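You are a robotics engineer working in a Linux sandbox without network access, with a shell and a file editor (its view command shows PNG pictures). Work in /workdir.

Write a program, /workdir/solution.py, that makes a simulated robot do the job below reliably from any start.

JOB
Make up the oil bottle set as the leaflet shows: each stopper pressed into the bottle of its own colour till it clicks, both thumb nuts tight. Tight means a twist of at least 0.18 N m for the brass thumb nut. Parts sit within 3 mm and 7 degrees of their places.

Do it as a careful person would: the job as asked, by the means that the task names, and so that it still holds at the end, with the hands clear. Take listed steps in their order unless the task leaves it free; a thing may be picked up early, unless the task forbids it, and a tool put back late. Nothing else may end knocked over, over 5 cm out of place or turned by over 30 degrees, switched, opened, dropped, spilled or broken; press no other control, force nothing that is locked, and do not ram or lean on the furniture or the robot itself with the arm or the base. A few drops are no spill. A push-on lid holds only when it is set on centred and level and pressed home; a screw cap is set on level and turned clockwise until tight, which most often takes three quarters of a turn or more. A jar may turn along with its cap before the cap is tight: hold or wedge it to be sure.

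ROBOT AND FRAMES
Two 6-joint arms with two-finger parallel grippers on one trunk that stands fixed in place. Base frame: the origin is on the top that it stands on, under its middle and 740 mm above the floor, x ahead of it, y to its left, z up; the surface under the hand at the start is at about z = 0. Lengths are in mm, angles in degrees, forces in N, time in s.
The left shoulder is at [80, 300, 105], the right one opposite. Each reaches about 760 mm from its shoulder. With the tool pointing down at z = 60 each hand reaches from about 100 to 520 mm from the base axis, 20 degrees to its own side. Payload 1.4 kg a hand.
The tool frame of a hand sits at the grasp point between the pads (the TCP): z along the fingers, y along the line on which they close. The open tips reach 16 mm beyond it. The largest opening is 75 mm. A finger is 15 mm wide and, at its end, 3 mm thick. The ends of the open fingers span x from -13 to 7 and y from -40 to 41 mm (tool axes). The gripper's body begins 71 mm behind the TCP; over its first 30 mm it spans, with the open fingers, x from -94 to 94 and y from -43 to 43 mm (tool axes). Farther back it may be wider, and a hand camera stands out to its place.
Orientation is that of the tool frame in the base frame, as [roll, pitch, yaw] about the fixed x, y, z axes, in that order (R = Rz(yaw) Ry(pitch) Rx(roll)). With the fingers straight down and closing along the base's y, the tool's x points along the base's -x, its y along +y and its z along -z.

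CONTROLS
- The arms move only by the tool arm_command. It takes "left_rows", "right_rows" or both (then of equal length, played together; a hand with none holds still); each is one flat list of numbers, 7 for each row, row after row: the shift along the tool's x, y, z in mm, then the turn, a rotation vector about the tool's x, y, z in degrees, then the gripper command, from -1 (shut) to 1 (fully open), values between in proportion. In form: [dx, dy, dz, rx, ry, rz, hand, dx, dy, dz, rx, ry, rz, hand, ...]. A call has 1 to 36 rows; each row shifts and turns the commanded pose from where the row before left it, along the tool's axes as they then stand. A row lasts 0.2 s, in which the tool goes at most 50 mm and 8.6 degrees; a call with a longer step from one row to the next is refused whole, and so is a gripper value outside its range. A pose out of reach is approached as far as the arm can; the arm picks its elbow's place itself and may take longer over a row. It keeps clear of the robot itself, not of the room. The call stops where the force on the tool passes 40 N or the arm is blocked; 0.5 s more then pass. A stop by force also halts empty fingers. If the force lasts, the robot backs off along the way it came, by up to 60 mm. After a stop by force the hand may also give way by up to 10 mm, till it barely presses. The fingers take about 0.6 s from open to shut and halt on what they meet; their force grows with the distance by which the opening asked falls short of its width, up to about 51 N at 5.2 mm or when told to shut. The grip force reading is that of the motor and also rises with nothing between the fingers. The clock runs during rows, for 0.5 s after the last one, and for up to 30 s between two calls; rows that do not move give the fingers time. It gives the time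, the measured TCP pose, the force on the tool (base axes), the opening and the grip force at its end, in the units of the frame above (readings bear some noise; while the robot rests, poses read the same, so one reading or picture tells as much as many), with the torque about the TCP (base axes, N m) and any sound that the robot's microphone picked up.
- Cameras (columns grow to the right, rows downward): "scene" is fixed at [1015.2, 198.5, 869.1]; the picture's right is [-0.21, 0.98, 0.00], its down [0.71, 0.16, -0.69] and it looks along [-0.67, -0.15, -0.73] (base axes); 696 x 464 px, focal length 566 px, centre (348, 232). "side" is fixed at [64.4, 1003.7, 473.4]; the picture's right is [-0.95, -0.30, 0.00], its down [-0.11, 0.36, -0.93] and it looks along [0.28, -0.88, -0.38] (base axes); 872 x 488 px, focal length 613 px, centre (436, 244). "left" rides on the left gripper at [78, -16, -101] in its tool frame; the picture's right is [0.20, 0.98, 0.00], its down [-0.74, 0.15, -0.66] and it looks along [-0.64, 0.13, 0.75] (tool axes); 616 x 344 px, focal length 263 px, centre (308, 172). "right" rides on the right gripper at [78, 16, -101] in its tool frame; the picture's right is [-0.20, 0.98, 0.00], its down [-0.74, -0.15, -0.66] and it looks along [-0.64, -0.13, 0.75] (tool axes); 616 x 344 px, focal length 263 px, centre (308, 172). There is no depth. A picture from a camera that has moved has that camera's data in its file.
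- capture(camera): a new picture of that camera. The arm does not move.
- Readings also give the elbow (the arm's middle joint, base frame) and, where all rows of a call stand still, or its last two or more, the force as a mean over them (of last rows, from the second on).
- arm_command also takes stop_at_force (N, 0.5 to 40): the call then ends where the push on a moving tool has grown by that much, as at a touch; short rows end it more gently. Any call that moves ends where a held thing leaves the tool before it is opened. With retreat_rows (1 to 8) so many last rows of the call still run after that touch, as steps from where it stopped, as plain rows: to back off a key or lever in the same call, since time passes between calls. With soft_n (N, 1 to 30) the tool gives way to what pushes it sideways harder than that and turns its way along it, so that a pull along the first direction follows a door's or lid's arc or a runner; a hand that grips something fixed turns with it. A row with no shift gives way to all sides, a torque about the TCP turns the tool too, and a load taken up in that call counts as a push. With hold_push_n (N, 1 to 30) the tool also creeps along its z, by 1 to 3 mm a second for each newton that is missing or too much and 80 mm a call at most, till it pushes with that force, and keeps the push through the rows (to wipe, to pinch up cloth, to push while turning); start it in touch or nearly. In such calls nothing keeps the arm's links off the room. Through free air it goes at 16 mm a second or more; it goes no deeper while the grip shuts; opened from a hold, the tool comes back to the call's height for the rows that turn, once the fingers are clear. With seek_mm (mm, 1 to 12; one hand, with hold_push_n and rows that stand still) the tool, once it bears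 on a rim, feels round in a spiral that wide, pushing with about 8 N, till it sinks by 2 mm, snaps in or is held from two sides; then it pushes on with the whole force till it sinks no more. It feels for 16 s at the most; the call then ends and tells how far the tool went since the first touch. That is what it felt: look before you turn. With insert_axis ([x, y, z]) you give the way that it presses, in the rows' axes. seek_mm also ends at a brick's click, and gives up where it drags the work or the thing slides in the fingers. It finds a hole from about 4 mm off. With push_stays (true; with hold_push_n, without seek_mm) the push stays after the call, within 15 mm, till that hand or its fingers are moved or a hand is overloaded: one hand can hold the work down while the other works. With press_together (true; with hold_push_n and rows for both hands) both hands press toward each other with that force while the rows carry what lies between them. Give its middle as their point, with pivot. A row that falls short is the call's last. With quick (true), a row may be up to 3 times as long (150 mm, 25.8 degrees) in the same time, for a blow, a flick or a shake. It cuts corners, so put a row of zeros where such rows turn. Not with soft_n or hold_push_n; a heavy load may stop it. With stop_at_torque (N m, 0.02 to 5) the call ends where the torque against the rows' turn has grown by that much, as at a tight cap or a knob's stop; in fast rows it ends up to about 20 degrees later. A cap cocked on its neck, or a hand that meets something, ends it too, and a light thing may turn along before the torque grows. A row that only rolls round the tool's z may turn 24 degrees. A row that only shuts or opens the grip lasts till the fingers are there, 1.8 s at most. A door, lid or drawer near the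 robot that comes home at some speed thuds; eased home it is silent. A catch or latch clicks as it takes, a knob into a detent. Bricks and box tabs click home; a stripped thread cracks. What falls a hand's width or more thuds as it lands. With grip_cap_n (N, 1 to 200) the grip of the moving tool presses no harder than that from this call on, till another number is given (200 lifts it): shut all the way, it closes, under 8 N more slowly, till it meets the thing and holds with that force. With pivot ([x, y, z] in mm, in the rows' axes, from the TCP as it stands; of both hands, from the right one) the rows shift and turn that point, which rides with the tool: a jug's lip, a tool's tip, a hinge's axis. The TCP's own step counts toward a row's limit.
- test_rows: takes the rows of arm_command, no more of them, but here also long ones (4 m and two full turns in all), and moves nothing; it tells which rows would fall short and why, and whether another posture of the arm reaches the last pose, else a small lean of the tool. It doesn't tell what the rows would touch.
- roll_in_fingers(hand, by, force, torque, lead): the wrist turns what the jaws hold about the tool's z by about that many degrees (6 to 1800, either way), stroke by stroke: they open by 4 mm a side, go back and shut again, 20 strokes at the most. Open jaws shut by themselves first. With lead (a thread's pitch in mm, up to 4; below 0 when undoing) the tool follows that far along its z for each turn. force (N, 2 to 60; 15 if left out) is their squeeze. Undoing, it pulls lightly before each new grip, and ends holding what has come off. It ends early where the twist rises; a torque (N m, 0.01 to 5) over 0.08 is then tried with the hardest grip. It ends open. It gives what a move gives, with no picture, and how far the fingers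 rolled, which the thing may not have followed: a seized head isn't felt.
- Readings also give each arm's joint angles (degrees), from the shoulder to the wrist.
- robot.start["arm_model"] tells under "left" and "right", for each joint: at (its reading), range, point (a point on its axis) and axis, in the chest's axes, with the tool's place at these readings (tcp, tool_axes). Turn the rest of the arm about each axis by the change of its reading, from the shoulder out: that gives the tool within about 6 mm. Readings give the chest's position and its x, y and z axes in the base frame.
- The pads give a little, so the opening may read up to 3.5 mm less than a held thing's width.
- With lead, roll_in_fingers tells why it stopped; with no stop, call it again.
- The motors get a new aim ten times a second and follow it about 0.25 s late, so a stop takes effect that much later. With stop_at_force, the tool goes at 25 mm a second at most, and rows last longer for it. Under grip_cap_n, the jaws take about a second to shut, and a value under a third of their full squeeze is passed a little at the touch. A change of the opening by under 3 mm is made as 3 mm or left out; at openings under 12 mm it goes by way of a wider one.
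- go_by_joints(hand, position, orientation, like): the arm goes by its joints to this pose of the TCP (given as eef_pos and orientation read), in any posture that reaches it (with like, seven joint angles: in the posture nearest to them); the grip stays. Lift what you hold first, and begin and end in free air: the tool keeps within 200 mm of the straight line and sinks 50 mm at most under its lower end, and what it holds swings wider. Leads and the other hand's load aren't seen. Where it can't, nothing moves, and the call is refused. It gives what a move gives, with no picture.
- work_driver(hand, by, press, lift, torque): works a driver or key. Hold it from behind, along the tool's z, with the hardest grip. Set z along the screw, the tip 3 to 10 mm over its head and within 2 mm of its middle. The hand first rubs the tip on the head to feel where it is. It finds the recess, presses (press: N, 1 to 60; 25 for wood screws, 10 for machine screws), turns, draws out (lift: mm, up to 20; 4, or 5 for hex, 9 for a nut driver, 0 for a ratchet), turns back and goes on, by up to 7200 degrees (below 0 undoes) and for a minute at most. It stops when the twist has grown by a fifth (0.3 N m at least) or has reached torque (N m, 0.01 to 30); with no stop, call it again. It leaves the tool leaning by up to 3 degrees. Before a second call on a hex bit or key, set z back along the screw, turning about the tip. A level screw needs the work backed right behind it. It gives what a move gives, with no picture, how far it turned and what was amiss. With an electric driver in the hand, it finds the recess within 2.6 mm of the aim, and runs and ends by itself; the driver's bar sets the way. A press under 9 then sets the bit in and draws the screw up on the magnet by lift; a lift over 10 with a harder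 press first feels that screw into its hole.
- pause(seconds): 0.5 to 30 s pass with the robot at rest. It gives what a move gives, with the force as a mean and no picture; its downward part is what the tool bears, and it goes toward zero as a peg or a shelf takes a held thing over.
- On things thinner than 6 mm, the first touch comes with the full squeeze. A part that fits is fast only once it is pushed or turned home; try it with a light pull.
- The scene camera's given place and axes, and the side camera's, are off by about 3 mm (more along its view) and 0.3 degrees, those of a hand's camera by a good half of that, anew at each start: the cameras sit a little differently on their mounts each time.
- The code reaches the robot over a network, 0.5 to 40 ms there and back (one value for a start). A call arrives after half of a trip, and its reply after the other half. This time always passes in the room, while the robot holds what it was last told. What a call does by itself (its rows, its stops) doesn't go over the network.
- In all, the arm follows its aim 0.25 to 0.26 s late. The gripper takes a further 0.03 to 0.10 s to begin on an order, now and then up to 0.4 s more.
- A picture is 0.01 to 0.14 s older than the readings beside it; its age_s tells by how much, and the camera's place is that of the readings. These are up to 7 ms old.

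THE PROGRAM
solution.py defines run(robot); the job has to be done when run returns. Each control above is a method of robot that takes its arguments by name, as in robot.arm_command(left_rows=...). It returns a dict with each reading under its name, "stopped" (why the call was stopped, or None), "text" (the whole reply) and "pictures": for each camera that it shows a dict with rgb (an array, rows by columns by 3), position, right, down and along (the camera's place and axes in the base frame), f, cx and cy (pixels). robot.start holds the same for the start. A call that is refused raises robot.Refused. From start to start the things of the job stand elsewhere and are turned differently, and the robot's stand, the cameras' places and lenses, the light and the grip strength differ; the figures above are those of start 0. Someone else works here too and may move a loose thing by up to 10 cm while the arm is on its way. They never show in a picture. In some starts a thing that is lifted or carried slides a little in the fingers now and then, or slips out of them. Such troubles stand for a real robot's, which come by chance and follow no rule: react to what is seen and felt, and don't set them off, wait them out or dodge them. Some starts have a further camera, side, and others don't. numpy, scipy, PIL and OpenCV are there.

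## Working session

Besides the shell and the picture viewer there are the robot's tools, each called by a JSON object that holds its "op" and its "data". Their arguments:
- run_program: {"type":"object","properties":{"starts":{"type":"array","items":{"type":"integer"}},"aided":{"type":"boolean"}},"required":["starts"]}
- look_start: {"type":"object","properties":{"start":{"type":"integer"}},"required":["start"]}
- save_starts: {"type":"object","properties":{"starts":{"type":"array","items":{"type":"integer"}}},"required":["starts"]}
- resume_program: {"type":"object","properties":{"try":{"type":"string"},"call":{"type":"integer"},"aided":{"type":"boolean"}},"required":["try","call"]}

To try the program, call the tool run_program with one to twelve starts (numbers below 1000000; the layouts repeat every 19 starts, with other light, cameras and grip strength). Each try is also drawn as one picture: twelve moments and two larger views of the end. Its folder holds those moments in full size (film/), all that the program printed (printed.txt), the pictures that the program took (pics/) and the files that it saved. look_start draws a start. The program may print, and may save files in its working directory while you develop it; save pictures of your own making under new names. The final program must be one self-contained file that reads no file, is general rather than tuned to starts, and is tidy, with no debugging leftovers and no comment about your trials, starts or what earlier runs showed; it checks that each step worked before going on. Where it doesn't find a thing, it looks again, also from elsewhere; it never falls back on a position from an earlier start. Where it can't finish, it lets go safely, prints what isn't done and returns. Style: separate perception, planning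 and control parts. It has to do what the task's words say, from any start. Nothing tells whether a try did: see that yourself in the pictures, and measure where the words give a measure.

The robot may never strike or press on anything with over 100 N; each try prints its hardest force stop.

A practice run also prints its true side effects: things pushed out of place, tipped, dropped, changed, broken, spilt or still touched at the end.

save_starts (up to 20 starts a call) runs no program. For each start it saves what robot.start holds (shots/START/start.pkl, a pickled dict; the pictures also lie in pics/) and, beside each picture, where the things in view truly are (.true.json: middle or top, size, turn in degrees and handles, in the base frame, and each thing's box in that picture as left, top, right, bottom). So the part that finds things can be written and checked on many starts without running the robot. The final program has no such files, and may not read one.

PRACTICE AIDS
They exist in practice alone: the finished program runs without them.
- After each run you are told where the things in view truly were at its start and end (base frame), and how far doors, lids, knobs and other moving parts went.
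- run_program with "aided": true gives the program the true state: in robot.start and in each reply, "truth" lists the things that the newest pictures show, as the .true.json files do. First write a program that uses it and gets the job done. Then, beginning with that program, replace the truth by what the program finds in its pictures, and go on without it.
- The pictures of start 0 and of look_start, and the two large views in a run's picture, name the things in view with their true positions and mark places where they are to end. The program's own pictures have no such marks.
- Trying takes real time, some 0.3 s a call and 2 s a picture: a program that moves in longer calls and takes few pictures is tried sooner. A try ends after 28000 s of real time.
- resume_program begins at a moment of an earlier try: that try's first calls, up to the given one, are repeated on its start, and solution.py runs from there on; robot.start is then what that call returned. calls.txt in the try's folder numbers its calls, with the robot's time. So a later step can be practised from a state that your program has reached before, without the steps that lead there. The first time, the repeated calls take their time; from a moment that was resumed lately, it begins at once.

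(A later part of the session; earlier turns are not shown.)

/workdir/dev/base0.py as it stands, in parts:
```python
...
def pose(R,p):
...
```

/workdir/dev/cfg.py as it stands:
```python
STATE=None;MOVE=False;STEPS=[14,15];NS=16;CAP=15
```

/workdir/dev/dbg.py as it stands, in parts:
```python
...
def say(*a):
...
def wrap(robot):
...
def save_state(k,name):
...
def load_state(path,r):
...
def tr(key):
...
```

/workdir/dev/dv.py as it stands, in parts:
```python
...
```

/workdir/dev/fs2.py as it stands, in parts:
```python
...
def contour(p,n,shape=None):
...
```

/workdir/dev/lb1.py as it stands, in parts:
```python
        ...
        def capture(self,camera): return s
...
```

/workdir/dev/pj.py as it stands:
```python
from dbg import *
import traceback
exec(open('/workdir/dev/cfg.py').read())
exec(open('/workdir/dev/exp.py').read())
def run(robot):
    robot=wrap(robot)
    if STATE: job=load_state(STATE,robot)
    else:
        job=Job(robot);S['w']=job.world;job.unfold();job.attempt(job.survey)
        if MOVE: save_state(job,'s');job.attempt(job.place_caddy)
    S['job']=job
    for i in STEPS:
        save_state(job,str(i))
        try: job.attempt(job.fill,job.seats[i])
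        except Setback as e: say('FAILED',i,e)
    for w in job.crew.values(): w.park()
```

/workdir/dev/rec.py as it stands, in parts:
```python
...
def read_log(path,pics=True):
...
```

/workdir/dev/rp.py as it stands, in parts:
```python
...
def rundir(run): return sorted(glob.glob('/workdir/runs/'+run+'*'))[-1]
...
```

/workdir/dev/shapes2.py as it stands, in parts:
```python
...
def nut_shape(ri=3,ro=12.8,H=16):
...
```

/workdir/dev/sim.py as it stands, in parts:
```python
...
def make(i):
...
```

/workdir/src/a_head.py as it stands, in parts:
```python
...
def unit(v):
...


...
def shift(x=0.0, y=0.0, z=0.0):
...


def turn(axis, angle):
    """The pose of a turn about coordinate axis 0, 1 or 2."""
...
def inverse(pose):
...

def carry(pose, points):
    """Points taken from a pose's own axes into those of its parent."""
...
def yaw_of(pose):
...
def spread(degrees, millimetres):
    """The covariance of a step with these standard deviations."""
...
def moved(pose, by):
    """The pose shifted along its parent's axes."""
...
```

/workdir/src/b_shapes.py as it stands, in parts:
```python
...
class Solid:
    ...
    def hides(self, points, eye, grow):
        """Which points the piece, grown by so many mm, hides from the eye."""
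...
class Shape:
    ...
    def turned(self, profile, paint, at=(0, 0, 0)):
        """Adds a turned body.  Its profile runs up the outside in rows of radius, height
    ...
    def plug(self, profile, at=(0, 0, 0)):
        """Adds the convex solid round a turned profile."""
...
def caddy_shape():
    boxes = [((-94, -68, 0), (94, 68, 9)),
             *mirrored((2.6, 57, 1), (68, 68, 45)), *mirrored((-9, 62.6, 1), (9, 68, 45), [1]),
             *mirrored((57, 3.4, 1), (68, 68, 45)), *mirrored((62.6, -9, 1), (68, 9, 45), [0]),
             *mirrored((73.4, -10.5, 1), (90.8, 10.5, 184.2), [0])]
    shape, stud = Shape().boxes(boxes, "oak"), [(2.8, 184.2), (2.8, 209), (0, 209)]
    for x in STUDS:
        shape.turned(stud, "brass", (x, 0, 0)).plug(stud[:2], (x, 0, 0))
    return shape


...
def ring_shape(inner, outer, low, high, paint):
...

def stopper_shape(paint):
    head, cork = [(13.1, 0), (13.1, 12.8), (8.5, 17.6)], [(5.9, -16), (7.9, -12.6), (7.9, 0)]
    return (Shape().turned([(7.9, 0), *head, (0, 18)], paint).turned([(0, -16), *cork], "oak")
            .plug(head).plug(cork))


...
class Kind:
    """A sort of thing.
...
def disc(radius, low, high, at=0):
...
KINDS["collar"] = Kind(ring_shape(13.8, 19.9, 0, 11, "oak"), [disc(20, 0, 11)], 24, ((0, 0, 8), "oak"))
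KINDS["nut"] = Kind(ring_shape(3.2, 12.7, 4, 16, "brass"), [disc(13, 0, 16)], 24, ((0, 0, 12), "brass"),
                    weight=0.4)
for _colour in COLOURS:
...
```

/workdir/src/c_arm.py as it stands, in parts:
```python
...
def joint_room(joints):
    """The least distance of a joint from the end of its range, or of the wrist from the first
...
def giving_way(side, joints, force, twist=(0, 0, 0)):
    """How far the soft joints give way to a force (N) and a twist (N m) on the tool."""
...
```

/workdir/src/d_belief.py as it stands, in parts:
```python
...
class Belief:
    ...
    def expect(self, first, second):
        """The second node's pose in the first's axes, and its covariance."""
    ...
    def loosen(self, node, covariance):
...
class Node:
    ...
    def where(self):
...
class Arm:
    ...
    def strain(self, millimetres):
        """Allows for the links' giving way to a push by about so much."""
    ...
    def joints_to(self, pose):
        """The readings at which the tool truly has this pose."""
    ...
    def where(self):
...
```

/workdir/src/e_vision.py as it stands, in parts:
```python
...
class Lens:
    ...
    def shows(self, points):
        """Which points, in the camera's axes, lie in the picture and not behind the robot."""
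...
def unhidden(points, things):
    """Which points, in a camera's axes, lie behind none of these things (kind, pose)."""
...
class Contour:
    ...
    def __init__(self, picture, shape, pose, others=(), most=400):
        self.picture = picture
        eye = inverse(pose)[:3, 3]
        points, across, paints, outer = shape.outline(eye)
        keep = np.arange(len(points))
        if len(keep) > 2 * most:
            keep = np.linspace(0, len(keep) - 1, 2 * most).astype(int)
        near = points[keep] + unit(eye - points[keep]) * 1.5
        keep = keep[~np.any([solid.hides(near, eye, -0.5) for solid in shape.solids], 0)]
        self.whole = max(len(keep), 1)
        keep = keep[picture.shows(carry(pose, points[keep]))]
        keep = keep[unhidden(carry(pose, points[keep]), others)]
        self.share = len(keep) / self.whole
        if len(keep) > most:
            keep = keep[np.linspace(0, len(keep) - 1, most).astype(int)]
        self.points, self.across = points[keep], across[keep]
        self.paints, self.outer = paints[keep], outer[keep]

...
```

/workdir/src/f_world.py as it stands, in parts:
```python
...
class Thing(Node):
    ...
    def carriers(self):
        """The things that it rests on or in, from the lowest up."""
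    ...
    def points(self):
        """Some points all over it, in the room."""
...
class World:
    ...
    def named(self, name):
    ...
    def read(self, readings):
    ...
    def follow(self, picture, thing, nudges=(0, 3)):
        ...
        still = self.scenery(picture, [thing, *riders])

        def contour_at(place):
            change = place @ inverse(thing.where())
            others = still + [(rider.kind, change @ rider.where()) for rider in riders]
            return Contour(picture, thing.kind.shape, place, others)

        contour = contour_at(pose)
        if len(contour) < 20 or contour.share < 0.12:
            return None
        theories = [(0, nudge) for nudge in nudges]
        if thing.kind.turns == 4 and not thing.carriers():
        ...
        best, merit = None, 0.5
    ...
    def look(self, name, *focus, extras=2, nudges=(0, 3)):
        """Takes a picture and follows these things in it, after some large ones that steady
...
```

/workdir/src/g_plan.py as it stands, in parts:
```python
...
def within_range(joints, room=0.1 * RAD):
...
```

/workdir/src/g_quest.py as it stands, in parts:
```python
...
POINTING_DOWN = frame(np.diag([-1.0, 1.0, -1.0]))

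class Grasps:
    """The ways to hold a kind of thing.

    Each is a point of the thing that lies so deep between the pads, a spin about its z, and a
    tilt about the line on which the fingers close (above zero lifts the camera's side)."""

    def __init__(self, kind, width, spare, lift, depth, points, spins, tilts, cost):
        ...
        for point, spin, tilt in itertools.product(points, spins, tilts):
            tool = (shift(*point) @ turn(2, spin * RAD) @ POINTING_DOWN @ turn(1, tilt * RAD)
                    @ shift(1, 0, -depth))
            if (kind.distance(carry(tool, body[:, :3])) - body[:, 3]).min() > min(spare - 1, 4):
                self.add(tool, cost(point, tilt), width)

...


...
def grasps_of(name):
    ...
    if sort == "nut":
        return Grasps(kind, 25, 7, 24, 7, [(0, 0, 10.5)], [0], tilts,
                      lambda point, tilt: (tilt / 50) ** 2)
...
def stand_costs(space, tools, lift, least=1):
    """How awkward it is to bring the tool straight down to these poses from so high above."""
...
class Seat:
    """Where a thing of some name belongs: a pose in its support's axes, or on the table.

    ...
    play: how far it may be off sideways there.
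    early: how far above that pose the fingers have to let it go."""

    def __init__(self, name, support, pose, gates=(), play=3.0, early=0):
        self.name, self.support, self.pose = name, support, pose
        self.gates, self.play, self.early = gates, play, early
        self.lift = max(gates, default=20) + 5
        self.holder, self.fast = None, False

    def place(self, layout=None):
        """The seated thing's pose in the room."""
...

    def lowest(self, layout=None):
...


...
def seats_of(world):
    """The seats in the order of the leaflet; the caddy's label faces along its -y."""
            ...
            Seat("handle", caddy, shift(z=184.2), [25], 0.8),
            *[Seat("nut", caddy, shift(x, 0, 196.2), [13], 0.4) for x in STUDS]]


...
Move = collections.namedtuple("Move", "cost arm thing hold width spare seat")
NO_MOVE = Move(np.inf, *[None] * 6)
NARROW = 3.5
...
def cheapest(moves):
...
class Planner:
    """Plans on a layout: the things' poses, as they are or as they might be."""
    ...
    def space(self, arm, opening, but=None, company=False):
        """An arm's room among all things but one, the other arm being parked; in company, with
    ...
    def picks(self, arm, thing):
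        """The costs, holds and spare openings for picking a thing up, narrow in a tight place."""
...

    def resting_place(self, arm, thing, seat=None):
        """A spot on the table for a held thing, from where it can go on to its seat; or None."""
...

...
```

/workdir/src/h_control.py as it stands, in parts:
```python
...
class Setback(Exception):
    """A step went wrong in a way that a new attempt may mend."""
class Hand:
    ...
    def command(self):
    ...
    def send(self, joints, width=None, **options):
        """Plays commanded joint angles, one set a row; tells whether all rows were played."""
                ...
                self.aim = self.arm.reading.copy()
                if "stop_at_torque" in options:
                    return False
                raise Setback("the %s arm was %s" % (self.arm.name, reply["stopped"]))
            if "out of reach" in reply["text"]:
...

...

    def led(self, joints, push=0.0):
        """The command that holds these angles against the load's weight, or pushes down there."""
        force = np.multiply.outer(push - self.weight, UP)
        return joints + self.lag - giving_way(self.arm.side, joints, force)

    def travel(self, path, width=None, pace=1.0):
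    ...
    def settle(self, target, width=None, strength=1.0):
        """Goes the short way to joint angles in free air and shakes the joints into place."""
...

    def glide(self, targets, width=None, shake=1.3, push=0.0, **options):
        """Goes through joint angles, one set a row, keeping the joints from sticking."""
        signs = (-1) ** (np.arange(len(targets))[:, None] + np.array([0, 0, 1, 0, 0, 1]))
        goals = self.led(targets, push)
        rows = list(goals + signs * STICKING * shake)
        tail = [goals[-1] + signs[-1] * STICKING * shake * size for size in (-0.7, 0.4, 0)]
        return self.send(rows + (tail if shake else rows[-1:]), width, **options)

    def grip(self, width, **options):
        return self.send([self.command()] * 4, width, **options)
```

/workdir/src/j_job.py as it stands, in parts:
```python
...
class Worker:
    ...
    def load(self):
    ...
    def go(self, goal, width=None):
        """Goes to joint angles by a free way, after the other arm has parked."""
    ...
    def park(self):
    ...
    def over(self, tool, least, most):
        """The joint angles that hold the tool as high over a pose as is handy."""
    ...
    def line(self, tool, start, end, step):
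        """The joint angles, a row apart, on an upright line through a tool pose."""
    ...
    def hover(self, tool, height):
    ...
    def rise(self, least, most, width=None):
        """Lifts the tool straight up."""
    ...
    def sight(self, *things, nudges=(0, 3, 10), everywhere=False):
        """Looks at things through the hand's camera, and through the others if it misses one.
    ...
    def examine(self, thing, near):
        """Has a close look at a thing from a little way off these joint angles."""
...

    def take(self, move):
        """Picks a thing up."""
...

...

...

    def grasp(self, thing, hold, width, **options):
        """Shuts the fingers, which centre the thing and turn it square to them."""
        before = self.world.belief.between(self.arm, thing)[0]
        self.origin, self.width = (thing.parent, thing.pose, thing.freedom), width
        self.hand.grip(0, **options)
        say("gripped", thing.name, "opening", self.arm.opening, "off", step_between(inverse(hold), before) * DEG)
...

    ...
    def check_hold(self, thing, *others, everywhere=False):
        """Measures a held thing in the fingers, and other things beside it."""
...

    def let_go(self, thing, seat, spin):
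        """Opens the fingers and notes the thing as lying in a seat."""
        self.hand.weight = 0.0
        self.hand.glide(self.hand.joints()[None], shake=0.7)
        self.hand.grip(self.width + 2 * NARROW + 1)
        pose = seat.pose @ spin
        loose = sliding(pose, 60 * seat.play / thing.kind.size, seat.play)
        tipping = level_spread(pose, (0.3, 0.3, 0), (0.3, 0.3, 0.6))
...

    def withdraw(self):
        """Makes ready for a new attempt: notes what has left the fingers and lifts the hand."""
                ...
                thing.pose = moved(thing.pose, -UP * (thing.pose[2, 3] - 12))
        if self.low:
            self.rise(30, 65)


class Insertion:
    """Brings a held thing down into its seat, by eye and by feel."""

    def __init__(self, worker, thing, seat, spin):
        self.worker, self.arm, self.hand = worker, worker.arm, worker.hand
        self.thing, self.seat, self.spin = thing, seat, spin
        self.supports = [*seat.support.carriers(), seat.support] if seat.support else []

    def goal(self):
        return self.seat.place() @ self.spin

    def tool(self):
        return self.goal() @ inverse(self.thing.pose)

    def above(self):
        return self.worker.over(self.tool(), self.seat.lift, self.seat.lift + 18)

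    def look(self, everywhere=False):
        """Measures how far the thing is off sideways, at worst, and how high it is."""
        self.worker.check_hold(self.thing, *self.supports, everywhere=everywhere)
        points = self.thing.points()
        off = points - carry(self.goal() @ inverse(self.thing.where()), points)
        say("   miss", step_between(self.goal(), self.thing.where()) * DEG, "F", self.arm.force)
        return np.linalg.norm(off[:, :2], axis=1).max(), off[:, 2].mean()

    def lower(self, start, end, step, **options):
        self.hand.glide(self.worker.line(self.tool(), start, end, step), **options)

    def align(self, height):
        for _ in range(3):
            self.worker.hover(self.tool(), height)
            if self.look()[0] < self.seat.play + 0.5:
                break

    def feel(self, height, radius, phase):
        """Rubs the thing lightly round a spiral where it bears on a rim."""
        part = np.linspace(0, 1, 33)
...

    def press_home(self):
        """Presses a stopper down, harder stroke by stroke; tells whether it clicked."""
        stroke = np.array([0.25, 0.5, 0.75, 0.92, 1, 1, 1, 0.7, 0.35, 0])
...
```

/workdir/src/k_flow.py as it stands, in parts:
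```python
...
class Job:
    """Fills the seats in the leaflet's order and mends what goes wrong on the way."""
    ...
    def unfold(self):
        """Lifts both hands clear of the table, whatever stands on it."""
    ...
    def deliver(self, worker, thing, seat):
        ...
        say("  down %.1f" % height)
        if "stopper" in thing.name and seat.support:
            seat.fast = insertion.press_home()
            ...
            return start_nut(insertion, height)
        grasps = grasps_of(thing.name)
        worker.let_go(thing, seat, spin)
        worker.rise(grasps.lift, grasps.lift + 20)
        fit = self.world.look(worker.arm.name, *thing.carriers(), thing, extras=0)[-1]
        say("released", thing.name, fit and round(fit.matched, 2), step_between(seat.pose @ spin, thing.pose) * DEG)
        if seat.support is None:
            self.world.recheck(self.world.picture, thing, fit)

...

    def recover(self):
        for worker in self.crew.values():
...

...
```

View /workdir/v/a.jpg

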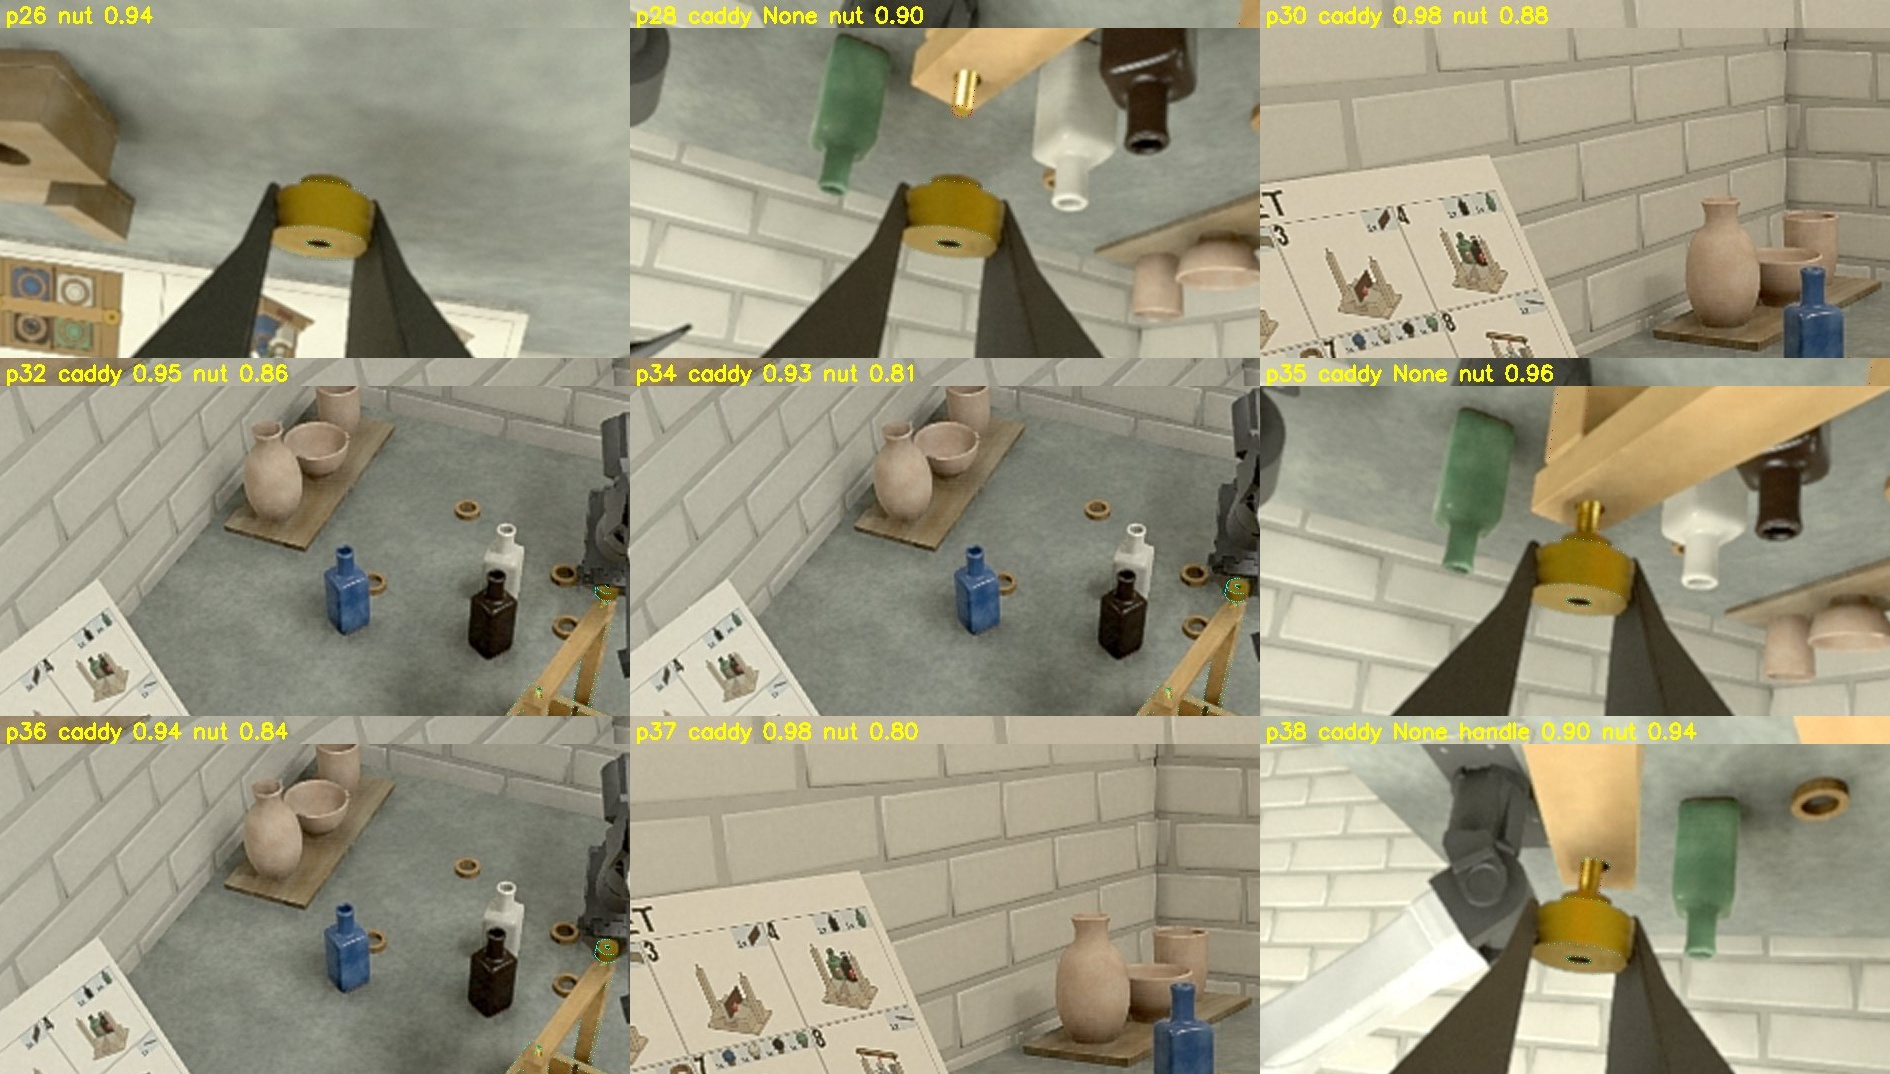

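```bash
cd /workdir; cat > dev/sw1.py <<'E'
from sim import *
w=make(11);seats=seats_of(w);c=w['caddy']
w['handle'].put(c,seats[14].pose,spread(1,1),spread(1,1))
nut=w['nut'];A=np.arange(72)*5*RAD
for seat in seats[15:]:
  for arm in w.arms.values():
    sp=Planner(w).space(arm,35,nut);p=seat.place()[:3,3];out=[]
    for tilt in (-60,-55,-50,-45,-40,-35,-30,-25,-20,20,30,40,50,60):
        hold=shift(0,0,10.5)@POINTING_DOWN@turn(1,tilt*RAD)@shift(1,0,-7)
        T=seat.place()@turn(2,-A)@hold;J=arm.joints_to(moved(T,13*UP));r=joint_room(J)>1.5*RAD;ok=np.isfinite(stand_costs(sp,T,13,2))
        run=lambda ok:5*max(np.argmin(np.roll(ok,-i)) for i in range(72))
        out.append('%d:%d/%d'%(tilt,run(ok),run(r)))
    print(arm.name,'r=%.0f'%np.hypot(p[0]-60,p[1]-300*arm.side),*out)
E
python3 dev/sw1.py; python3 - <<'E'
import cv2,glob,sys
sys.path.insert(0,'/workdir/dev')
from rp import *
L=read_log(rundir('028'))
P=[e for e in L if e['name']=='capture']
ims=[cv2.resize(P[i-1]['r']['pictures']['left']['rgb'][50:210,240:400],None,fx=4,fy=4,interpolation=cv2.INTER_CUBIC) for i in (28,31,35)]
cv2.imwrite('/workdir/v/a.jpg',np.hstack(ims)[...,::-1])
E
```

```text
left r=406 -60:25/135 -55:30/135 -50:30/135 -45:70/130 -40:60/125 -35:55/115 -30:50/105 -25:35/80 -20:0/0 20:0/0 30:10/15 40:0/20 50:0/20 60:0/20
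right r=282 -60:65/125 -55:75/125 -50:75/125 -45:75/125 -40:65/125 -35:65/125 -30:65/120 -25:55/110 -20:50/95 20:5/5 30:15/20 40:25/25 50:25/25 60:25/25
left r=285 -60:40/125 -55:50/130 -50:50/130 -45:50/130 -40:45/130 -35:40/120 -30:40/120 -25:30/110 -20:20/95 20:5/5 30:15/15 40:25/25 50:25/25 60:25/25
right r=436 -60:25/135 -55:30/130 -50:30/130 -45:75/125 -40:65/115 -35:65/105 -30:60/85 -25:35/50 -20:0/0 20:0/0 30:5/10 40:15/15 50:10/20 60:0/20
```

View /workdir/v/a.jpg

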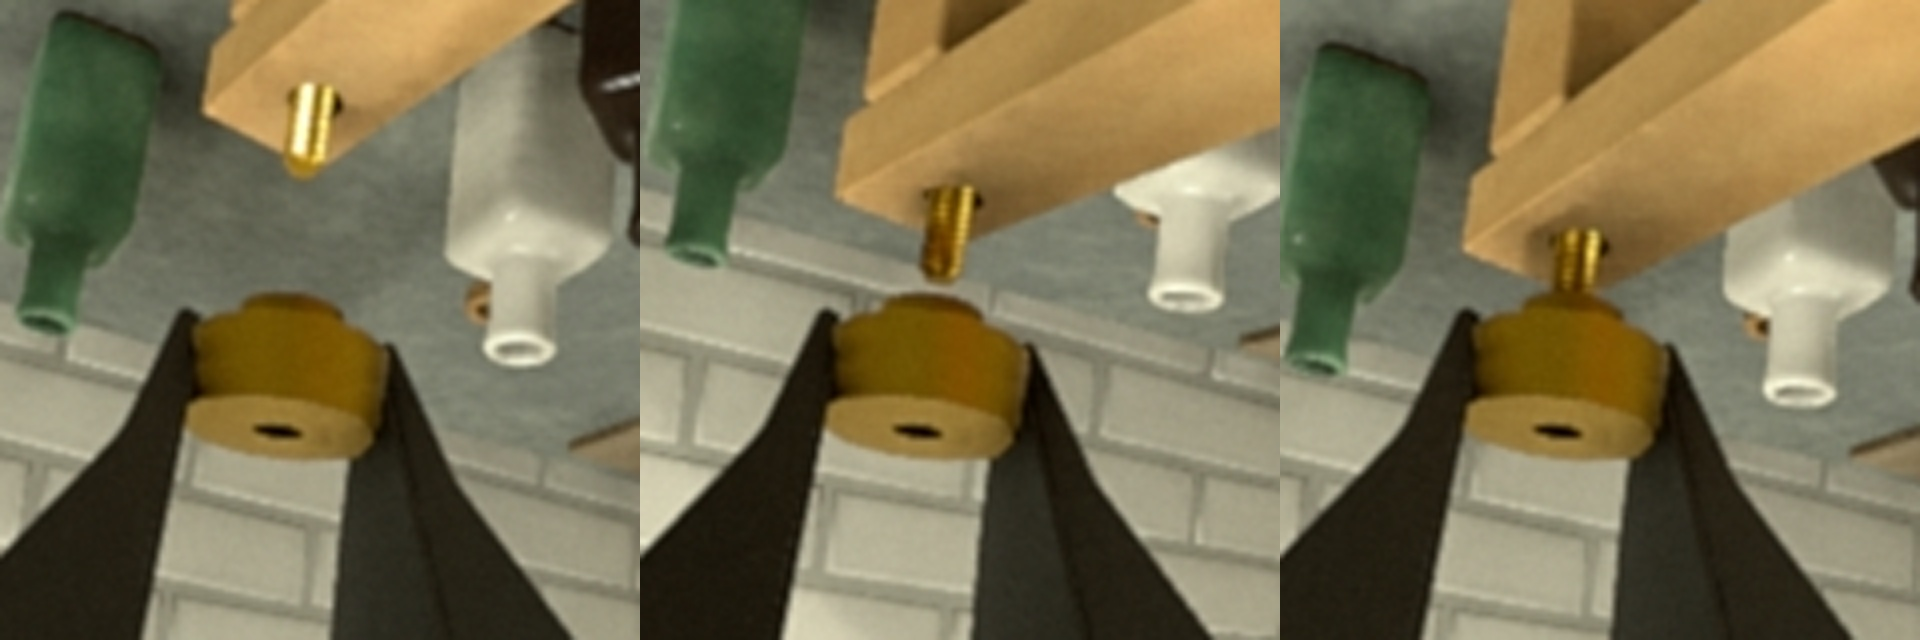

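```bash
cd /workdir; cat > dev/ed.py <<'E'
def sub(f,a,b,n=1):
    f='/workdir/src/'+f if '/' not in f else f
    s=open(f).read();assert s.count(a)>=1,(f,a);open(f,'w').write(s.replace(a,b) if n==0 else s.replace(a,b,n))
def between(f,a,b,new):
    """replace from a (inclusive) up to b (exclusive; None = end)"""
    f='/workdir/src/'+f if '/' not in f else f
    s=open(f).read();i=s.index(a);j=len(s) if b is None else s.index(b,i+len(a));open(f,'w').write(s[:i]+new+s[j:])
E
python3 - <<'E'
import sys; sys.path.insert(0,'/workdir/dev')
from ed import *
sub('b_shapes.py','[(2.8, 184.2), (2.8, 209), (0, 209)]','[(2.9, 184.2), (2.9, 208), (2.1, 209.1), (0, 209.1)]')
sub('b_shapes.py','.plug(stud[:2], (x, 0, 0))','.plug(stud[:3], (x, 0, 0))')
sub('b_shapes.py','def stopper_shape(paint):','''def nut_shape():
    boss = [(0, 0), (6.6, 0), (6.6, 4)]
    return ring_shape(3.2, 12.7, 4, 16, "brass").turned(boss, "brass").plug(boss[1:])


def stopper_shape(paint):''')
sub('b_shapes.py','''Kind(ring_shape(3.2, 12.7, 4, 16, "brass"), [disc(13, 0, 16)], 24, ((0, 0, 12), "brass"),
                    weight=0.4)''','''Kind(nut_shape(), [disc(13, 0, 16)], 24, ((0, 0, 12), "brass"), weight=0.4)''')
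between('e_vision.py','        keep = np.arange(len(points))','        if len(keep) > most:','''
        def thinned(keep, count):
            return keep[np.linspace(0, len(keep) - 1, min(count, len(keep))).astype(int)]

        def exposed(keep):
            near = points[keep] + unit(eye - points[keep]) * 1.5
            return keep[~np.any([solid.hides(near, eye, -0.5) for solid in shape.solids], 0)]

        def in_view(keep):
            keep = keep[picture.shows(carry(pose, points[keep]))]
            return keep[unhidden(carry(pose, points[keep]), others)]

        whole = exposed(thinned(np.arange(len(points)), 2 * most))
        keep = in_view(whole)
        self.share = len(keep) / max(len(whole), 1)
        if 5 < len(keep) < most / 4 and len(points) > 2 * most > 500:
            keep = exposed(in_view(np.arange(len(points))))
''')
sub('e_vision.py','''        if len(keep) > most:
            keep = keep[np.linspace(0, len(keep) - 1, most).astype(int)]
''','''        keep = thinned(keep, most)
''')
sub('f_world.py','''        if len(contour) < 20 or contour.share < 0.12:
            return None
''','''        close = len(contour) and np.linalg.norm(carry(pose, contour.points), axis=1).min() < 170
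        if len(contour) < 20 or contour.share < 0.12 and not (close and thing.name == "caddy"):
            return None
        if contour.share < 0.12:
            nudges = (0, 2)
''')
sub('g_quest.py','Grasps(kind, 25, 7, 24, 7, [(0, 0, 10.5)], [0], tilts,','Grasps(kind, 25, 7, 24, 8, [(0, 0, 11)], [0], tilts,')
E
grep -n "\.whole" src/*.py dev/*.py | head -3
cat > dev/exp.py <<'E'
def nut_sweep(w,arm,nut,seat,hold):
    angles=np.arange(72)*5*RAD
    sp=Planner(w).space(arm,25+2*5,nut)
    ok=np.isfinite(stand_costs(sp,moved(seat.lowest(),5*UP)@turn(2,-angles)@hold,12,2))
    runs=[np.argmin(np.roll(ok,-i)) for i in range(72)];i=int(np.argmax(runs));return -angles[i],runs[i]*5*RAD-5*RAD
_setting=Planner.setting
def setting(s,arm,thing,seat,least=-3):
    if thing.name=='nut' and seat.support:
        a,span=nut_sweep(s.world,arm,thing,seat,inverse(thing.pose));say('sweep',a/RAD,span/RAD);S['span']=span;S['a0']=a
        if span>0: return 1,turn(2,a)
    return _setting(s,arm,thing,seat,least)
Planner.setting=setting
class Done(Exception): pass
def carry_out(s):
    s.worker.go(s.above());h=s.look(everywhere=True)[1];s.worker.low=True
    s.lower(h,18,5);s.align(18);S['job'].ins=s;S['job'].sw=S['a0'],S['span'];save_state(S['job'],'nut');raise Done
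_co=Insertion.carry_out
Insertion.carry_out=lambda s: carry_out(s) if s.thing.name=='nut' and s.seat.support else _co(s)
def trel():
    c=tr('caddy')[0];T=shift(*c[0][:2])@turn(2,c[1]*RAD);n=max(tr('nut'),key=lambda t:t[0][2]);p=carry(inverse(T),np.array(n[0],float))
    return 'TRUE',p-(np.sign(p[0])*82,0,204.2),n[1:],c[:2]
def more(job):
    ins=job.ins;k,arm,hand,nut,seat=ins.worker,ins.arm,ins.hand,ins.thing,ins.seat;w=k.world;a0,span=job.sw
    def rel(tag):
        w.look(arm.name,w['caddy'],w['handle'],nut,extras=0)
        p,C=w.belief.expect(w['caddy'],nut);say(tag,p[:3,3]-seat.pose[:3,3],'sd',np.sqrt(np.diag(C))[3:],'z %.1f'%arm.reading[2,3],'F',arm.force,'T %.2f'%arm.torque[2],*trel())
    path=lambda A,h:arm.joints_to(moved(seat.lowest()@turn(2,a0-A)@inverse(nut.pose),np.multiply.outer(h,UP)))
    A=np.linspace(0,span,int(span/(6*RAD))+2)
    rel('start')
    hand.glide(path(A,18),shake=.5);rel('end')
    hand.glide(path(A[::-1],18),shake=.5);rel('start')
    for i in range(2): hand.settle(path(A[:1],15)[0]);rel('hover')
    ins.lower(15,8,1);arm.strain(1);rel('down')
    ins.feel(11,2,0);arm.strain(1);rel('felt')
    hand.glide(path(A,11),shake=.5,push=2);arm.strain(1);rel('turned')
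    hand.glide(path(np.full(5,span),11),shake=.5,push=-1.5);arm.strain(1);rel('pulled')
E
python3 - <<'E'
s=open('/workdir/dev/pj.py').read()
s=s.replace("        except Setback as e: say('FAILED',i,e)\n","        except Setback as e: say('FAILED',i,e)\n        except Done: break\n    if 'more' in globals(): return more(job)\n")
open('/workdir/dev/pj.py','w').write(s)
E
```

```text
(no output)
```

{"op": "run_program", "data": {"starts": [11], "aided": true}}

```text
start 11: the program ran to its end; ended at 164 s after 86 calls; force stops 0; side effects: os nut is still touched; picture: runs/029_start11/film.png
truly, at the start (base frame, mm): oak caddy middle [239.0, 10.0, 105.0], turned 80.0 degrees; pale divider middle [279.0, 232.0, 34.0], turned -76.0 degrees; dark divider middle [325.0, 244.0, 34.0], turned -76.0 degrees; oak handle middle [491.0, 310.0, 29.0], turned -85.0 degrees; green oil bottle middle [237.0, -351.0, 64.0], turned -1.0 degrees; cork drip collar middle [320.0, -333.0, 6.0], turned 170.0 degrees; black oil bottle middle [376.0, -156.0, 64.0], turned 148.0 degrees; cork drip collar middle [575.0, -209.0, 6.0], turned 136.0 degrees; white oil bottle middle [394.0, -250.0, 64.0], turned -87.0 degrees; cork drip collar middle [505.0, -426.0, 6.0], turned 26.0 degrees; blue oil bottle middle [577.0, -126.0, 64.0], turned 54.0 degrees; cork drip collar middle [286.0, -227.0, 6.0], turned 158.0 degrees; brass thumb nut middle [401.0, 487.0, 8.0], turned 8.0 degrees; brass thumb nut middle [175.0, 269.0, 8.0], turned -36.0 degrees; green stopper middle [191.0, 154.0, 13.0], turned 103.0 degrees; black stopper middle [452.0, 133.0, 14.0], turned 147.0 degrees
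truly, at the end (base frame, mm): oak caddy middle [238.0, 9.0, 105.0], turned 79.0 degrees; pale divider middle [279.0, 232.0, 34.0], turned -76.0 degrees; dark divider middle [325.0, 244.0, 34.0], turned -76.0 degrees; oak handle middle [238.0, 8.0, 191.0], turned -101.0 degrees; green oil bottle middle [237.0, -351.0, 64.0], turned -1.0 degrees; cork drip collar middle [320.0, -333.0, 6.0], turned 170.0 degrees; black oil bottle middle [376.0, -156.0, 64.0], turned 148.0 degrees; cork drip collar middle [575.0, -209.0, 6.0], turned 136.0 degrees; white oil bottle middle [394.0, -250.0, 64.0], turned -87.0 degrees; cork drip collar middle [505.0, -426.0, 6.0], turned 26.0 degrees; blue oil bottle middle [577.0, -126.0, 64.0], turned 54.0 degrees; cork drip collar middle [286.0, -227.0, 6.0], turned 158.0 degrees; brass thumb nut middle [222.0, -71.0, 211.0], turned -79.0 degrees; brass thumb nut middle [175.0, 269.0, 8.0], turned -36.0 degrees; green stopper middle [191.0, 154.0, 13.0], turned 103.0 degrees; black stopper middle [452.0, 133.0, 14.0], turned 147.0 degrees
```

```bash
cd /workdir; cut -c1-260 runs/029*/say.txt | tail -22; ls runs/029*/state*
```

```text
57 #36 p17    miss [0.0 -0.1 -0.0 0.6 -0.2 28.2] F [1.1 -0.6 0.0]
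60 #39 p19    miss [-0.0 -0.1 0.1 0.4 0.4 16.4] F [0.7 -0.7 1.7]
60 #39 p19   gate 25 height 16.4
63 #41 p20    miss [-0.4 0.5 0.4 0.6 -0.1 2.4] F [0.3 -0.9 3.5]
63 #41 p20   down 2.4
66 #45 p21 released handle 1.0 [0.0 0.1 0.3 -0.1 -0.1 0.3]
70 #47 p22 == nut left 7.0 to caddy [-82.0 0.0 196.2] hold [-9.2 -34.2 -29.1 -4.7 2.7 17.0]
77 #55 p25 gripped nut opening 24.5 off [-0.1 -0.1 -0.3 0.5 -1.0 -0.6]
79 #57 p26 sweep -70.0 95.0
86 #60 p27 sweep -70.0 95.0
91 #64 p30    miss [0.7 1.3 0.1 -1.4 1.0 34.8] F [-0.5 0.9 -0.5]
95 #67 p31    miss [-0.1 -0.2 -0.0 -2.0 -0.6 15.8] F [-0.2 -0.3 -0.2]
97 #69 p32    miss [0.2 -0.0 0.0 -0.4 0.4 17.3] F [-0.8 -0.1 0.0]
98 #70 p33 start [0.3 0.7 17.3] sd [0.5 0.3 0.3] z 228.8 F [-0.8 -0.1 0.0] T 0.02 TRUE [0.4 1.9 17.8] (18.0, 0) ([239.0, 10.0, 105.0], 80.0)
101 #72 p34 end [-0.2 1.1 19.0] sd [0.8 0.5 0.4] z 232.6 F [-0.4 1.9 -1.7] T 0.00 TRUE [0.6 0.9 18.8] (-76.0, 0) ([239.0, 10.0, 105.0], 80.0)
105 #74 p35 start [1.5 -0.1 17.6] sd [0.6 0.4 0.3] z 228.9 F [0.1 1.3 -1.5] T -0.02 TRUE [1.6 1.1 17.8] (19.0, 0) ([239.0, 10.0, 105.0], 80.0)
107 #76 p36 hover [-1.3 -0.6 13.0] sd [0.5 0.3 0.3] z 224.6 F [-0.3 2.1 -2.7] T 0.00 TRUE [-1.4 0.5 12.8] (18.0, 0) ([239.0, 10.0, 105.0], 80.0)
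110 #78 p37 hover [0.1 -0.2 14.3] sd [0.5 0.3 0.3] z 225.7 F [-0.4 0.0 -1.1] T -0.01 TRUE [0.6 0.9 14.8] (18.0, 0) ([239.0, 10.0, 105.0], 80.0)
112 #80 p38 down [-0.4 -0.7 7.8] sd [0.5 0.3 0.3] z 219.3 F [0.9 -1.6 1.0] T 0.01 TRUE [-0.4 0.7 7.8] (18.0, 0) ([239.0, 10.0, 105.0], 80.0)
121 #82 p39 felt [0.0 -0.0 6.7] sd [0.5 0.3 0.3] z 218.3 F [-0.2 -3.0 2.4] T -0.01 TRUE [0.6 -0.5 6.8] (17.0, 0) ([238.0, 9.0, 105.0], 79.0)
127 #84 p40 turned [1.6 -1.8 7.4] sd [0.9 0.5 0.4] z 220.8 F [-1.6 -0.2 -0.5] T 0.02 TRUE [0.4 0.4 6.8] (-79.0, 0) ([238.0, 9.0, 105.0], 79.0)
129 #86 p41 pulled [2.1 -1.8 7.6] sd [0.7 0.5 0.4] z 221.2 F [-0.1 -0.2 -3.0] T 0.03 TRUE [0.4 0.4 6.8] (-79.0, 0) ([238.0, 9.0, 105.0], 79.0)
runs/029_start11/state_14_14.pkl
runs/029_start11/state_45_15.pkl
runs/029_start11/state_69_nut.pkl
```

```bash
cd /workdir; python3 - <<'E'
import sys; sys.path.insert(0,'/workdir/dev')
from ed import *
# --- seats, swing planning
sub('g_quest.py','''    early: how far above that pose the fingers have to let it go."""

    def __init__(self, name, support, pose, gates=(), play=3.0, early=0):
        self.name, self.support, self.pose = name, support, pose
''','''    early: how far above that pose the fingers have to let it go.
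    beside: other things that help to see where it is."""

    def __init__(self, name, support, pose, gates=(), play=3.0, early=0, beside=()):
        self.name, self.support, self.pose, self.beside = name, support, pose, beside
''')
sub('g_quest.py','''*[Seat("nut", caddy, shift(x, 0, 196.2), [13], 0.4) for x in STUDS]]''',
'''*[Seat("nut", caddy, shift(x, 0, 203), [6.2], 0.4, 0, [world["handle"]]) for x in STUDS]]''')
sub('g_quest.py','''    def resting_place(self''','''    def regrip(self, thing):
        """The best move that takes hold of a thing where it is."""
        moves = []
        for arm in self.arms:
            costs, holds, spares = self.picks(arm, thing)
            best = costs.argmin()
            moves.append(Move(costs[best], arm, thing, holds[best],
                              grasps_of(thing.name).widths[best], spares[best], None))
        return cheapest(moves)

    def swing(self, nut):
        """The move that takes hold of a nut on its stud for the longest clockwise stroke,
        and the angle of that stroke."""
        angles, best = np.arange(72) * 5 * RAD, (NO_MOVE, 0)
        for arm, tilt in itertools.product(self.arms, (-25, -30, -35, -40, -45)):
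            holds = turn(2, -angles) @ holding((0, 0, 11.5), tilt, 9)
            space, tools = self.space(arm, 37, nut), self.layout[nut] @ holds
            costs = stand_costs(space, moved(tools, -2 * UP), 6, 2)
            for start in np.flatnonzero(np.isfinite(stand_costs(space, tools, 24))):
                count = np.argmin(np.roll(np.isfinite(costs), -start))
                cost = np.roll(costs, -start)[:count].sum() / max(count, 1) / 3 + 200 / (count + 0.1)
                if count > 3 and cost + 3 * nut.fumbles[arm] < best[0].cost:
                    best = (Move(cost + 3 * nut.fumbles[arm], arm, nut, holds[start], 25, 6, None),
                            angles[count - 1])
        return best

    def resting_place(self''')
sub('g_quest.py','''class Grasps:
    """The ways to hold a kind of thing.

    Each is a point of the thing that lies so deep between the pads, a spin about its z, and a
    tilt about the line on which the fingers close (above zero lifts the camera's side)."""
''','''def holding(point, tilt, depth, spin=0):
    """The tool's pose in a thing's axes, when a point of the thing lies so deep between the pads.
    It is spun about the thing's z and tilted about the line on which the fingers close (above
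    zero lifts the camera's side)."""
    return (shift(*point) @ turn(2, spin * RAD) @ POINTING_DOWN @ turn(1, tilt * RAD)
            @ shift(1, 0, -depth))


class Grasps:
    """The ways to hold a kind of thing.

    spare: the gap on each side of it while the fingers are open.
    lift: how far the hand goes straight up from it."""
''')
sub('g_quest.py','''            tool = (shift(*point) @ turn(2, spin * RAD) @ POINTING_DOWN @ turn(1, tilt * RAD)
                    @ shift(1, 0, -depth))
''','''            tool = holding(point, tilt, depth, spin)
''')
# --- hand: twist feed-forward
sub('h_control.py','''    def led(self, joints, push=0.0):
        """The command that holds these angles against the load's weight, or pushes down there."""
        force = np.multiply.outer(push - self.weight, UP)
        return joints + self.lag - giving_way(self.arm.side, joints, force)
''','''    def led(self, joints, push=0.0, twist=0.0):
        """The command that holds these angles against the load's weight, and there pushes down
        and twists clockwise."""
        force, torque = np.multiply.outer(push - self.weight, UP), np.multiply.outer(twist, UP)
        return joints + self.lag - giving_way(self.arm.side, joints, force, torque)
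''')
sub('h_control.py','shake=1.3, push=0.0, **options):','shake=1.3, push=0.0, twist=0.0):')
sub('h_control.py','goals = self.led(targets, push)','goals = self.led(targets, push, twist)')
sub('h_control.py','rows[-1:]), width, **options)','rows[-1:]), width)')
sub('h_control.py','''                if "stop_at_torque" in options:
                    return False
''','')
sub('h_control.py','''    def grip(self, width, **options):
        return self.send([self.command()] * 4, width, **options)''','''    def grip(self, width, force=200):
        return self.send([self.command()] * (4 if width or force == 200 else 6), width, grip_cap_n=force)''')
# --- worker
between('j_job.py','    def take(self, move):','    def grasp(self','''    def reach(self, move):
        """Brings the open fingers round a thing; gives the tool's pose in the thing's axes."""
        arm, thing, hand = self.arm, move.thing, self.hand
        lift, first = grasps_of(thing.name).lift, thing.where()

        def tool():
            spin = yaw_of(inverse(thing.where()) @ first) if thing.kind.turns == 4 else 0
            return thing.where() @ turn(2, spin) @ move.hold

        self.go(self.over(tool(), lift, lift + 20), move.width + 2 * move.spare)
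        for attempt in range(4):
            if thing in self.sight(*thing.carriers()[-1:], thing):
                raise Setback("the %s isn't where it was" % thing.name)
            if attempt and np.linalg.norm((tool() - arm.where())[:2, 3]) < 1.5:
                break
            self.hover(tool(), lift - 4)
        self.low, self.width = True, move.width
        hand.glide(self.line(tool(), lift - 4, 0, 4), shake=1.0)
        self.world.look(arm.name, thing, extras=1)
        if np.linalg.norm((tool() - arm.where())[:3, 3]) > 1.5:
            hand.settle(self.line(tool(), 1, 0, 9)[-1], strength=0.7)
        if np.linalg.norm((tool() - arm.where())[:3, 3]) > 4.5:
            thing.fumbles[arm] += 1
            raise Setback("the %s hand doesn't get to the %s" % (arm.name, thing.name))
        return inverse(thing.where()) @ tool()

    def take(self, move):
        """Picks a thing up."""
        thing, lift = move.thing, grasps_of(move.thing.name).lift
        self.grasp(thing, self.reach(move))
        self.hand.weight = thing.kind.weight
        self.rise(lift, lift + 15)
        self.check_hold(thing)

''')
sub('j_job.py','def grasp(self, thing, hold, width, **options):','def grasp(self, thing, hold):')
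sub('j_job.py','''        self.origin, self.width = (thing.parent, thing.pose, thing.freedom), width
        self.hand.grip(0, **options)''','''        self.origin = thing.parent, thing.pose, thing.freedom
        self.hand.grip(0)''')
sub('j_job.py','''        self.hand.weight = 0.0
        self.hand.glide(self.hand.joints()[None], shake=0.7)
        self.hand.grip(self.width + 2 * NARROW + 1)
        pose = seat.pose @ spin
''','''        self.open_up()
        pose = seat.pose @ spin
''')
sub('j_job.py','''    def let_go(self''','''    def open_up(self):
        self.hand.weight = 0.0
        self.hand.glide(self.hand.joints()[None], shake=0.7)
        self.hand.grip(self.width + 2 * NARROW + 1)

    def let_go(self''')
sub('j_job.py','''        if self.low:
            self.rise(30, 65)
''','''        if self.low:
            if not self.load():
                self.open_up()
            self.rise(30, 65)

    def press(self):
        """Presses down what the fingers hold, harder stroke by stroke; tells whether it clicked."""
        stroke = np.array([0.25, 0.5, 0.75, 0.92, 1, 1, 1, 0.7, 0.35, 0])
        joints = np.tile(self.hand.joints(), (len(stroke), 1))
        for force in (11, 15, 19, 23, 27, 31):
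            self.hand.sounds = []
            self.hand.glide(joints, shake=0.5, push=force * stroke)
            say("  pressed", force, self.hand.sounds, self.arm.reading[:3, 3], self.arm.force)
            if {"snap", "click"} & set(self.hand.sounds):
                return True
        return False

    def screw(self, move, span):
        """Turns a nut down its stud, the hand swinging round it; tells whether it came tight."""
        arm, hand, nut, world = self.arm, self.hand, move.thing, self.world
        angles = np.linspace(0, span, int(span / (7.5 * RAD)) + 2)

        def stroke():
            return within_range(arm.joints_to(nut.where() @ turn(2, -angles) @ move.hold))

        self.reach(move)
        for count in range(int(12 * 2 * np.pi / span)):
            hand.grip(0, 12)
            if not self.holds():
                raise Setback("the nut isn't in the fingers")
            hand.glide(stroke()[1:], shake=0.4, push=1.5)
            say("  stroke", count, "T %.2f" % arm.torque[2], "F", arm.force, "nut", nut.pose[:3, 3], arm.opening)
            twist = arm.torque[2]
            hand.grip(move.width + 2 * move.spare)
            nut.pose = nut.pose @ shift(z=-span / (2 * np.pi))
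            world.belief.loosen(nut, spread(0, (0.05, 0.05, 0.3)))
            hand.glide(stroke()[-2::-1], shake=0.8)
            if nut in self.sight(world["caddy"], world["handle"], nut, nudges=(0, 3)):
                raise Setback("the nut isn't where it was")
            if np.linalg.norm((nut.where() @ move.hold - arm.where())[:3, 3]) > 1.5:
                hand.settle(stroke()[0], strength=0.7)
            if twist > 0.14:
                return finish_nut(self, move, stroke)
        return False
''')
between('j_job.py','\n    def press_home(self):',None,'')
sub('j_job.py','''        self.supports = [*seat.support.carriers(), seat.support] if seat.support else []''','''        self.supports = [*seat.support.carriers(), seat.support, *seat.beside] if seat.support else []''')
between('k_flow.py','''        if "stopper" in thing.name and seat.support:''','        worker.rise(grasps.lift','''        grasps = grasps_of(thing.name)
        try:
            seat.fast = bool(seat.support) and "stopper" in thing.name and worker.press()
        finally:
            worker.let_go(thing, seat, spin)
''')
sub('k_flow.py','''    def recover(self):''','''    def fasten(self, seat):
        """Screws a seated nut tight, or presses a seated stopper home."""
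        thing, planner = seat.holder, Planner(self.world)
        move, span = planner.swing(thing) if seat.name == "nut" else (planner.regrip(thing), 0)
        if not np.isfinite(move.cost):
            raise Setback("no way found to get at the %s" % thing.name)
        say("== fasten", thing.name, move.arm.name, "%.1f" % move.cost, span / RAD)
        worker = self.crew[move.arm]
        worker.examine(thing, worker.over(thing.where() @ move.hold, 24, 44))
        if span:
            seat.fast = worker.screw(move, span)
        else:
            worker.reach(move)
            worker.hand.grip(0)
            seat.fast = worker.holds() and worker.press()
        worker.withdraw()
        if not seat.fast:
            thing.fumbles[move.arm] += 1
            raise Setback("the %s isn't fast" % thing.name)

    def recover(self):''')
open('src/k_flow.py','a').write('''
    def perform(self):
        self.unfold()
        self.attempt(self.survey)
        self.attempt(self.place_caddy)
        for seat in self.seats:
            self.attempt(self.fill, seat)
            if seat.name.endswith(("stopper", "nut")) and not seat.fast:
                self.attempt(self.fasten, seat)
''')
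E
cat > dev/exp.py <<'E'
def finish_nut(k,move,stroke):
    arm,hand,nut=k.arm,k.hand,move.thing
    hand.grip(0);a=0
    for i in range(40):
        a+=2*RAD
        hand.glide(arm.joints_to(nut.where()@turn(2,np.array([-a]))@move.hold),shake=.4,push=1.5)
        say('   twist %.0f T %.2f'%(a/RAD,arm.torque[2]),'yaw %.1f'%(yaw_of(arm.reading)/RAD),arm.force,hand.sounds)
        if arm.torque[2]>(.35 if not S.get('second') else 1.6) or 'crack' in hand.sounds: break
    S['second']=1;hand.grip(37);return True
lib.finish_nut=finish_nut
E
cat > dev/pj.py <<'E'
from dbg import *
import traceback
exec(open('/workdir/dev/cfg.py').read())
exec(open('/workdir/dev/exp.py').read())
def run(robot):
    robot=wrap(robot)
    if STATE: job=load_state(STATE,robot)
    else:
        job=Job(robot);S['w']=job.world;job.unfold();job.attempt(job.survey)
        if MOVE: save_state(job,'s');job.attempt(job.place_caddy)
    S['job']=job
    for i in STEPS:
        save_state(job,str(i));seat=job.seats[i]
        try:
            job.attempt(job.fill,seat)
            if seat.name.endswith(("stopper", "nut")) and not seat.fast: save_state(job,str(i)+'f');job.attempt(job.fasten,seat)
        except Setback as e: say('FAILED',i,e);break
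    for w in job.crew.values(): w.park()
    for c in job.world.cameras: robot.capture(camera=c)
E
echo "STATE=None;MOVE=True;STEPS=range(17)" > dev/cfg.py; python3 -c "
import sys; sys.path.insert(0,'dev')
from sim import *
w=make(11);s=seats_of(w);w['handle'].put(w['caddy'],s[14].pose,spread(1,1),spread(1,1))
for n,x in zip(w.named('nut'),s[15:]):
    n.put(w['caddy'],x.pose,spread(1,1),spread(1,1));t=time.time();m,sp=Planner(w).swing(n);print(m.arm.name,m.cost,sp/RAD,time.time()-t)
"
```

```text
right 9.189142326626 115.0 0.16515731811523438
left 8.995996085899263 119.99999999999999 0.15617680549621582
```

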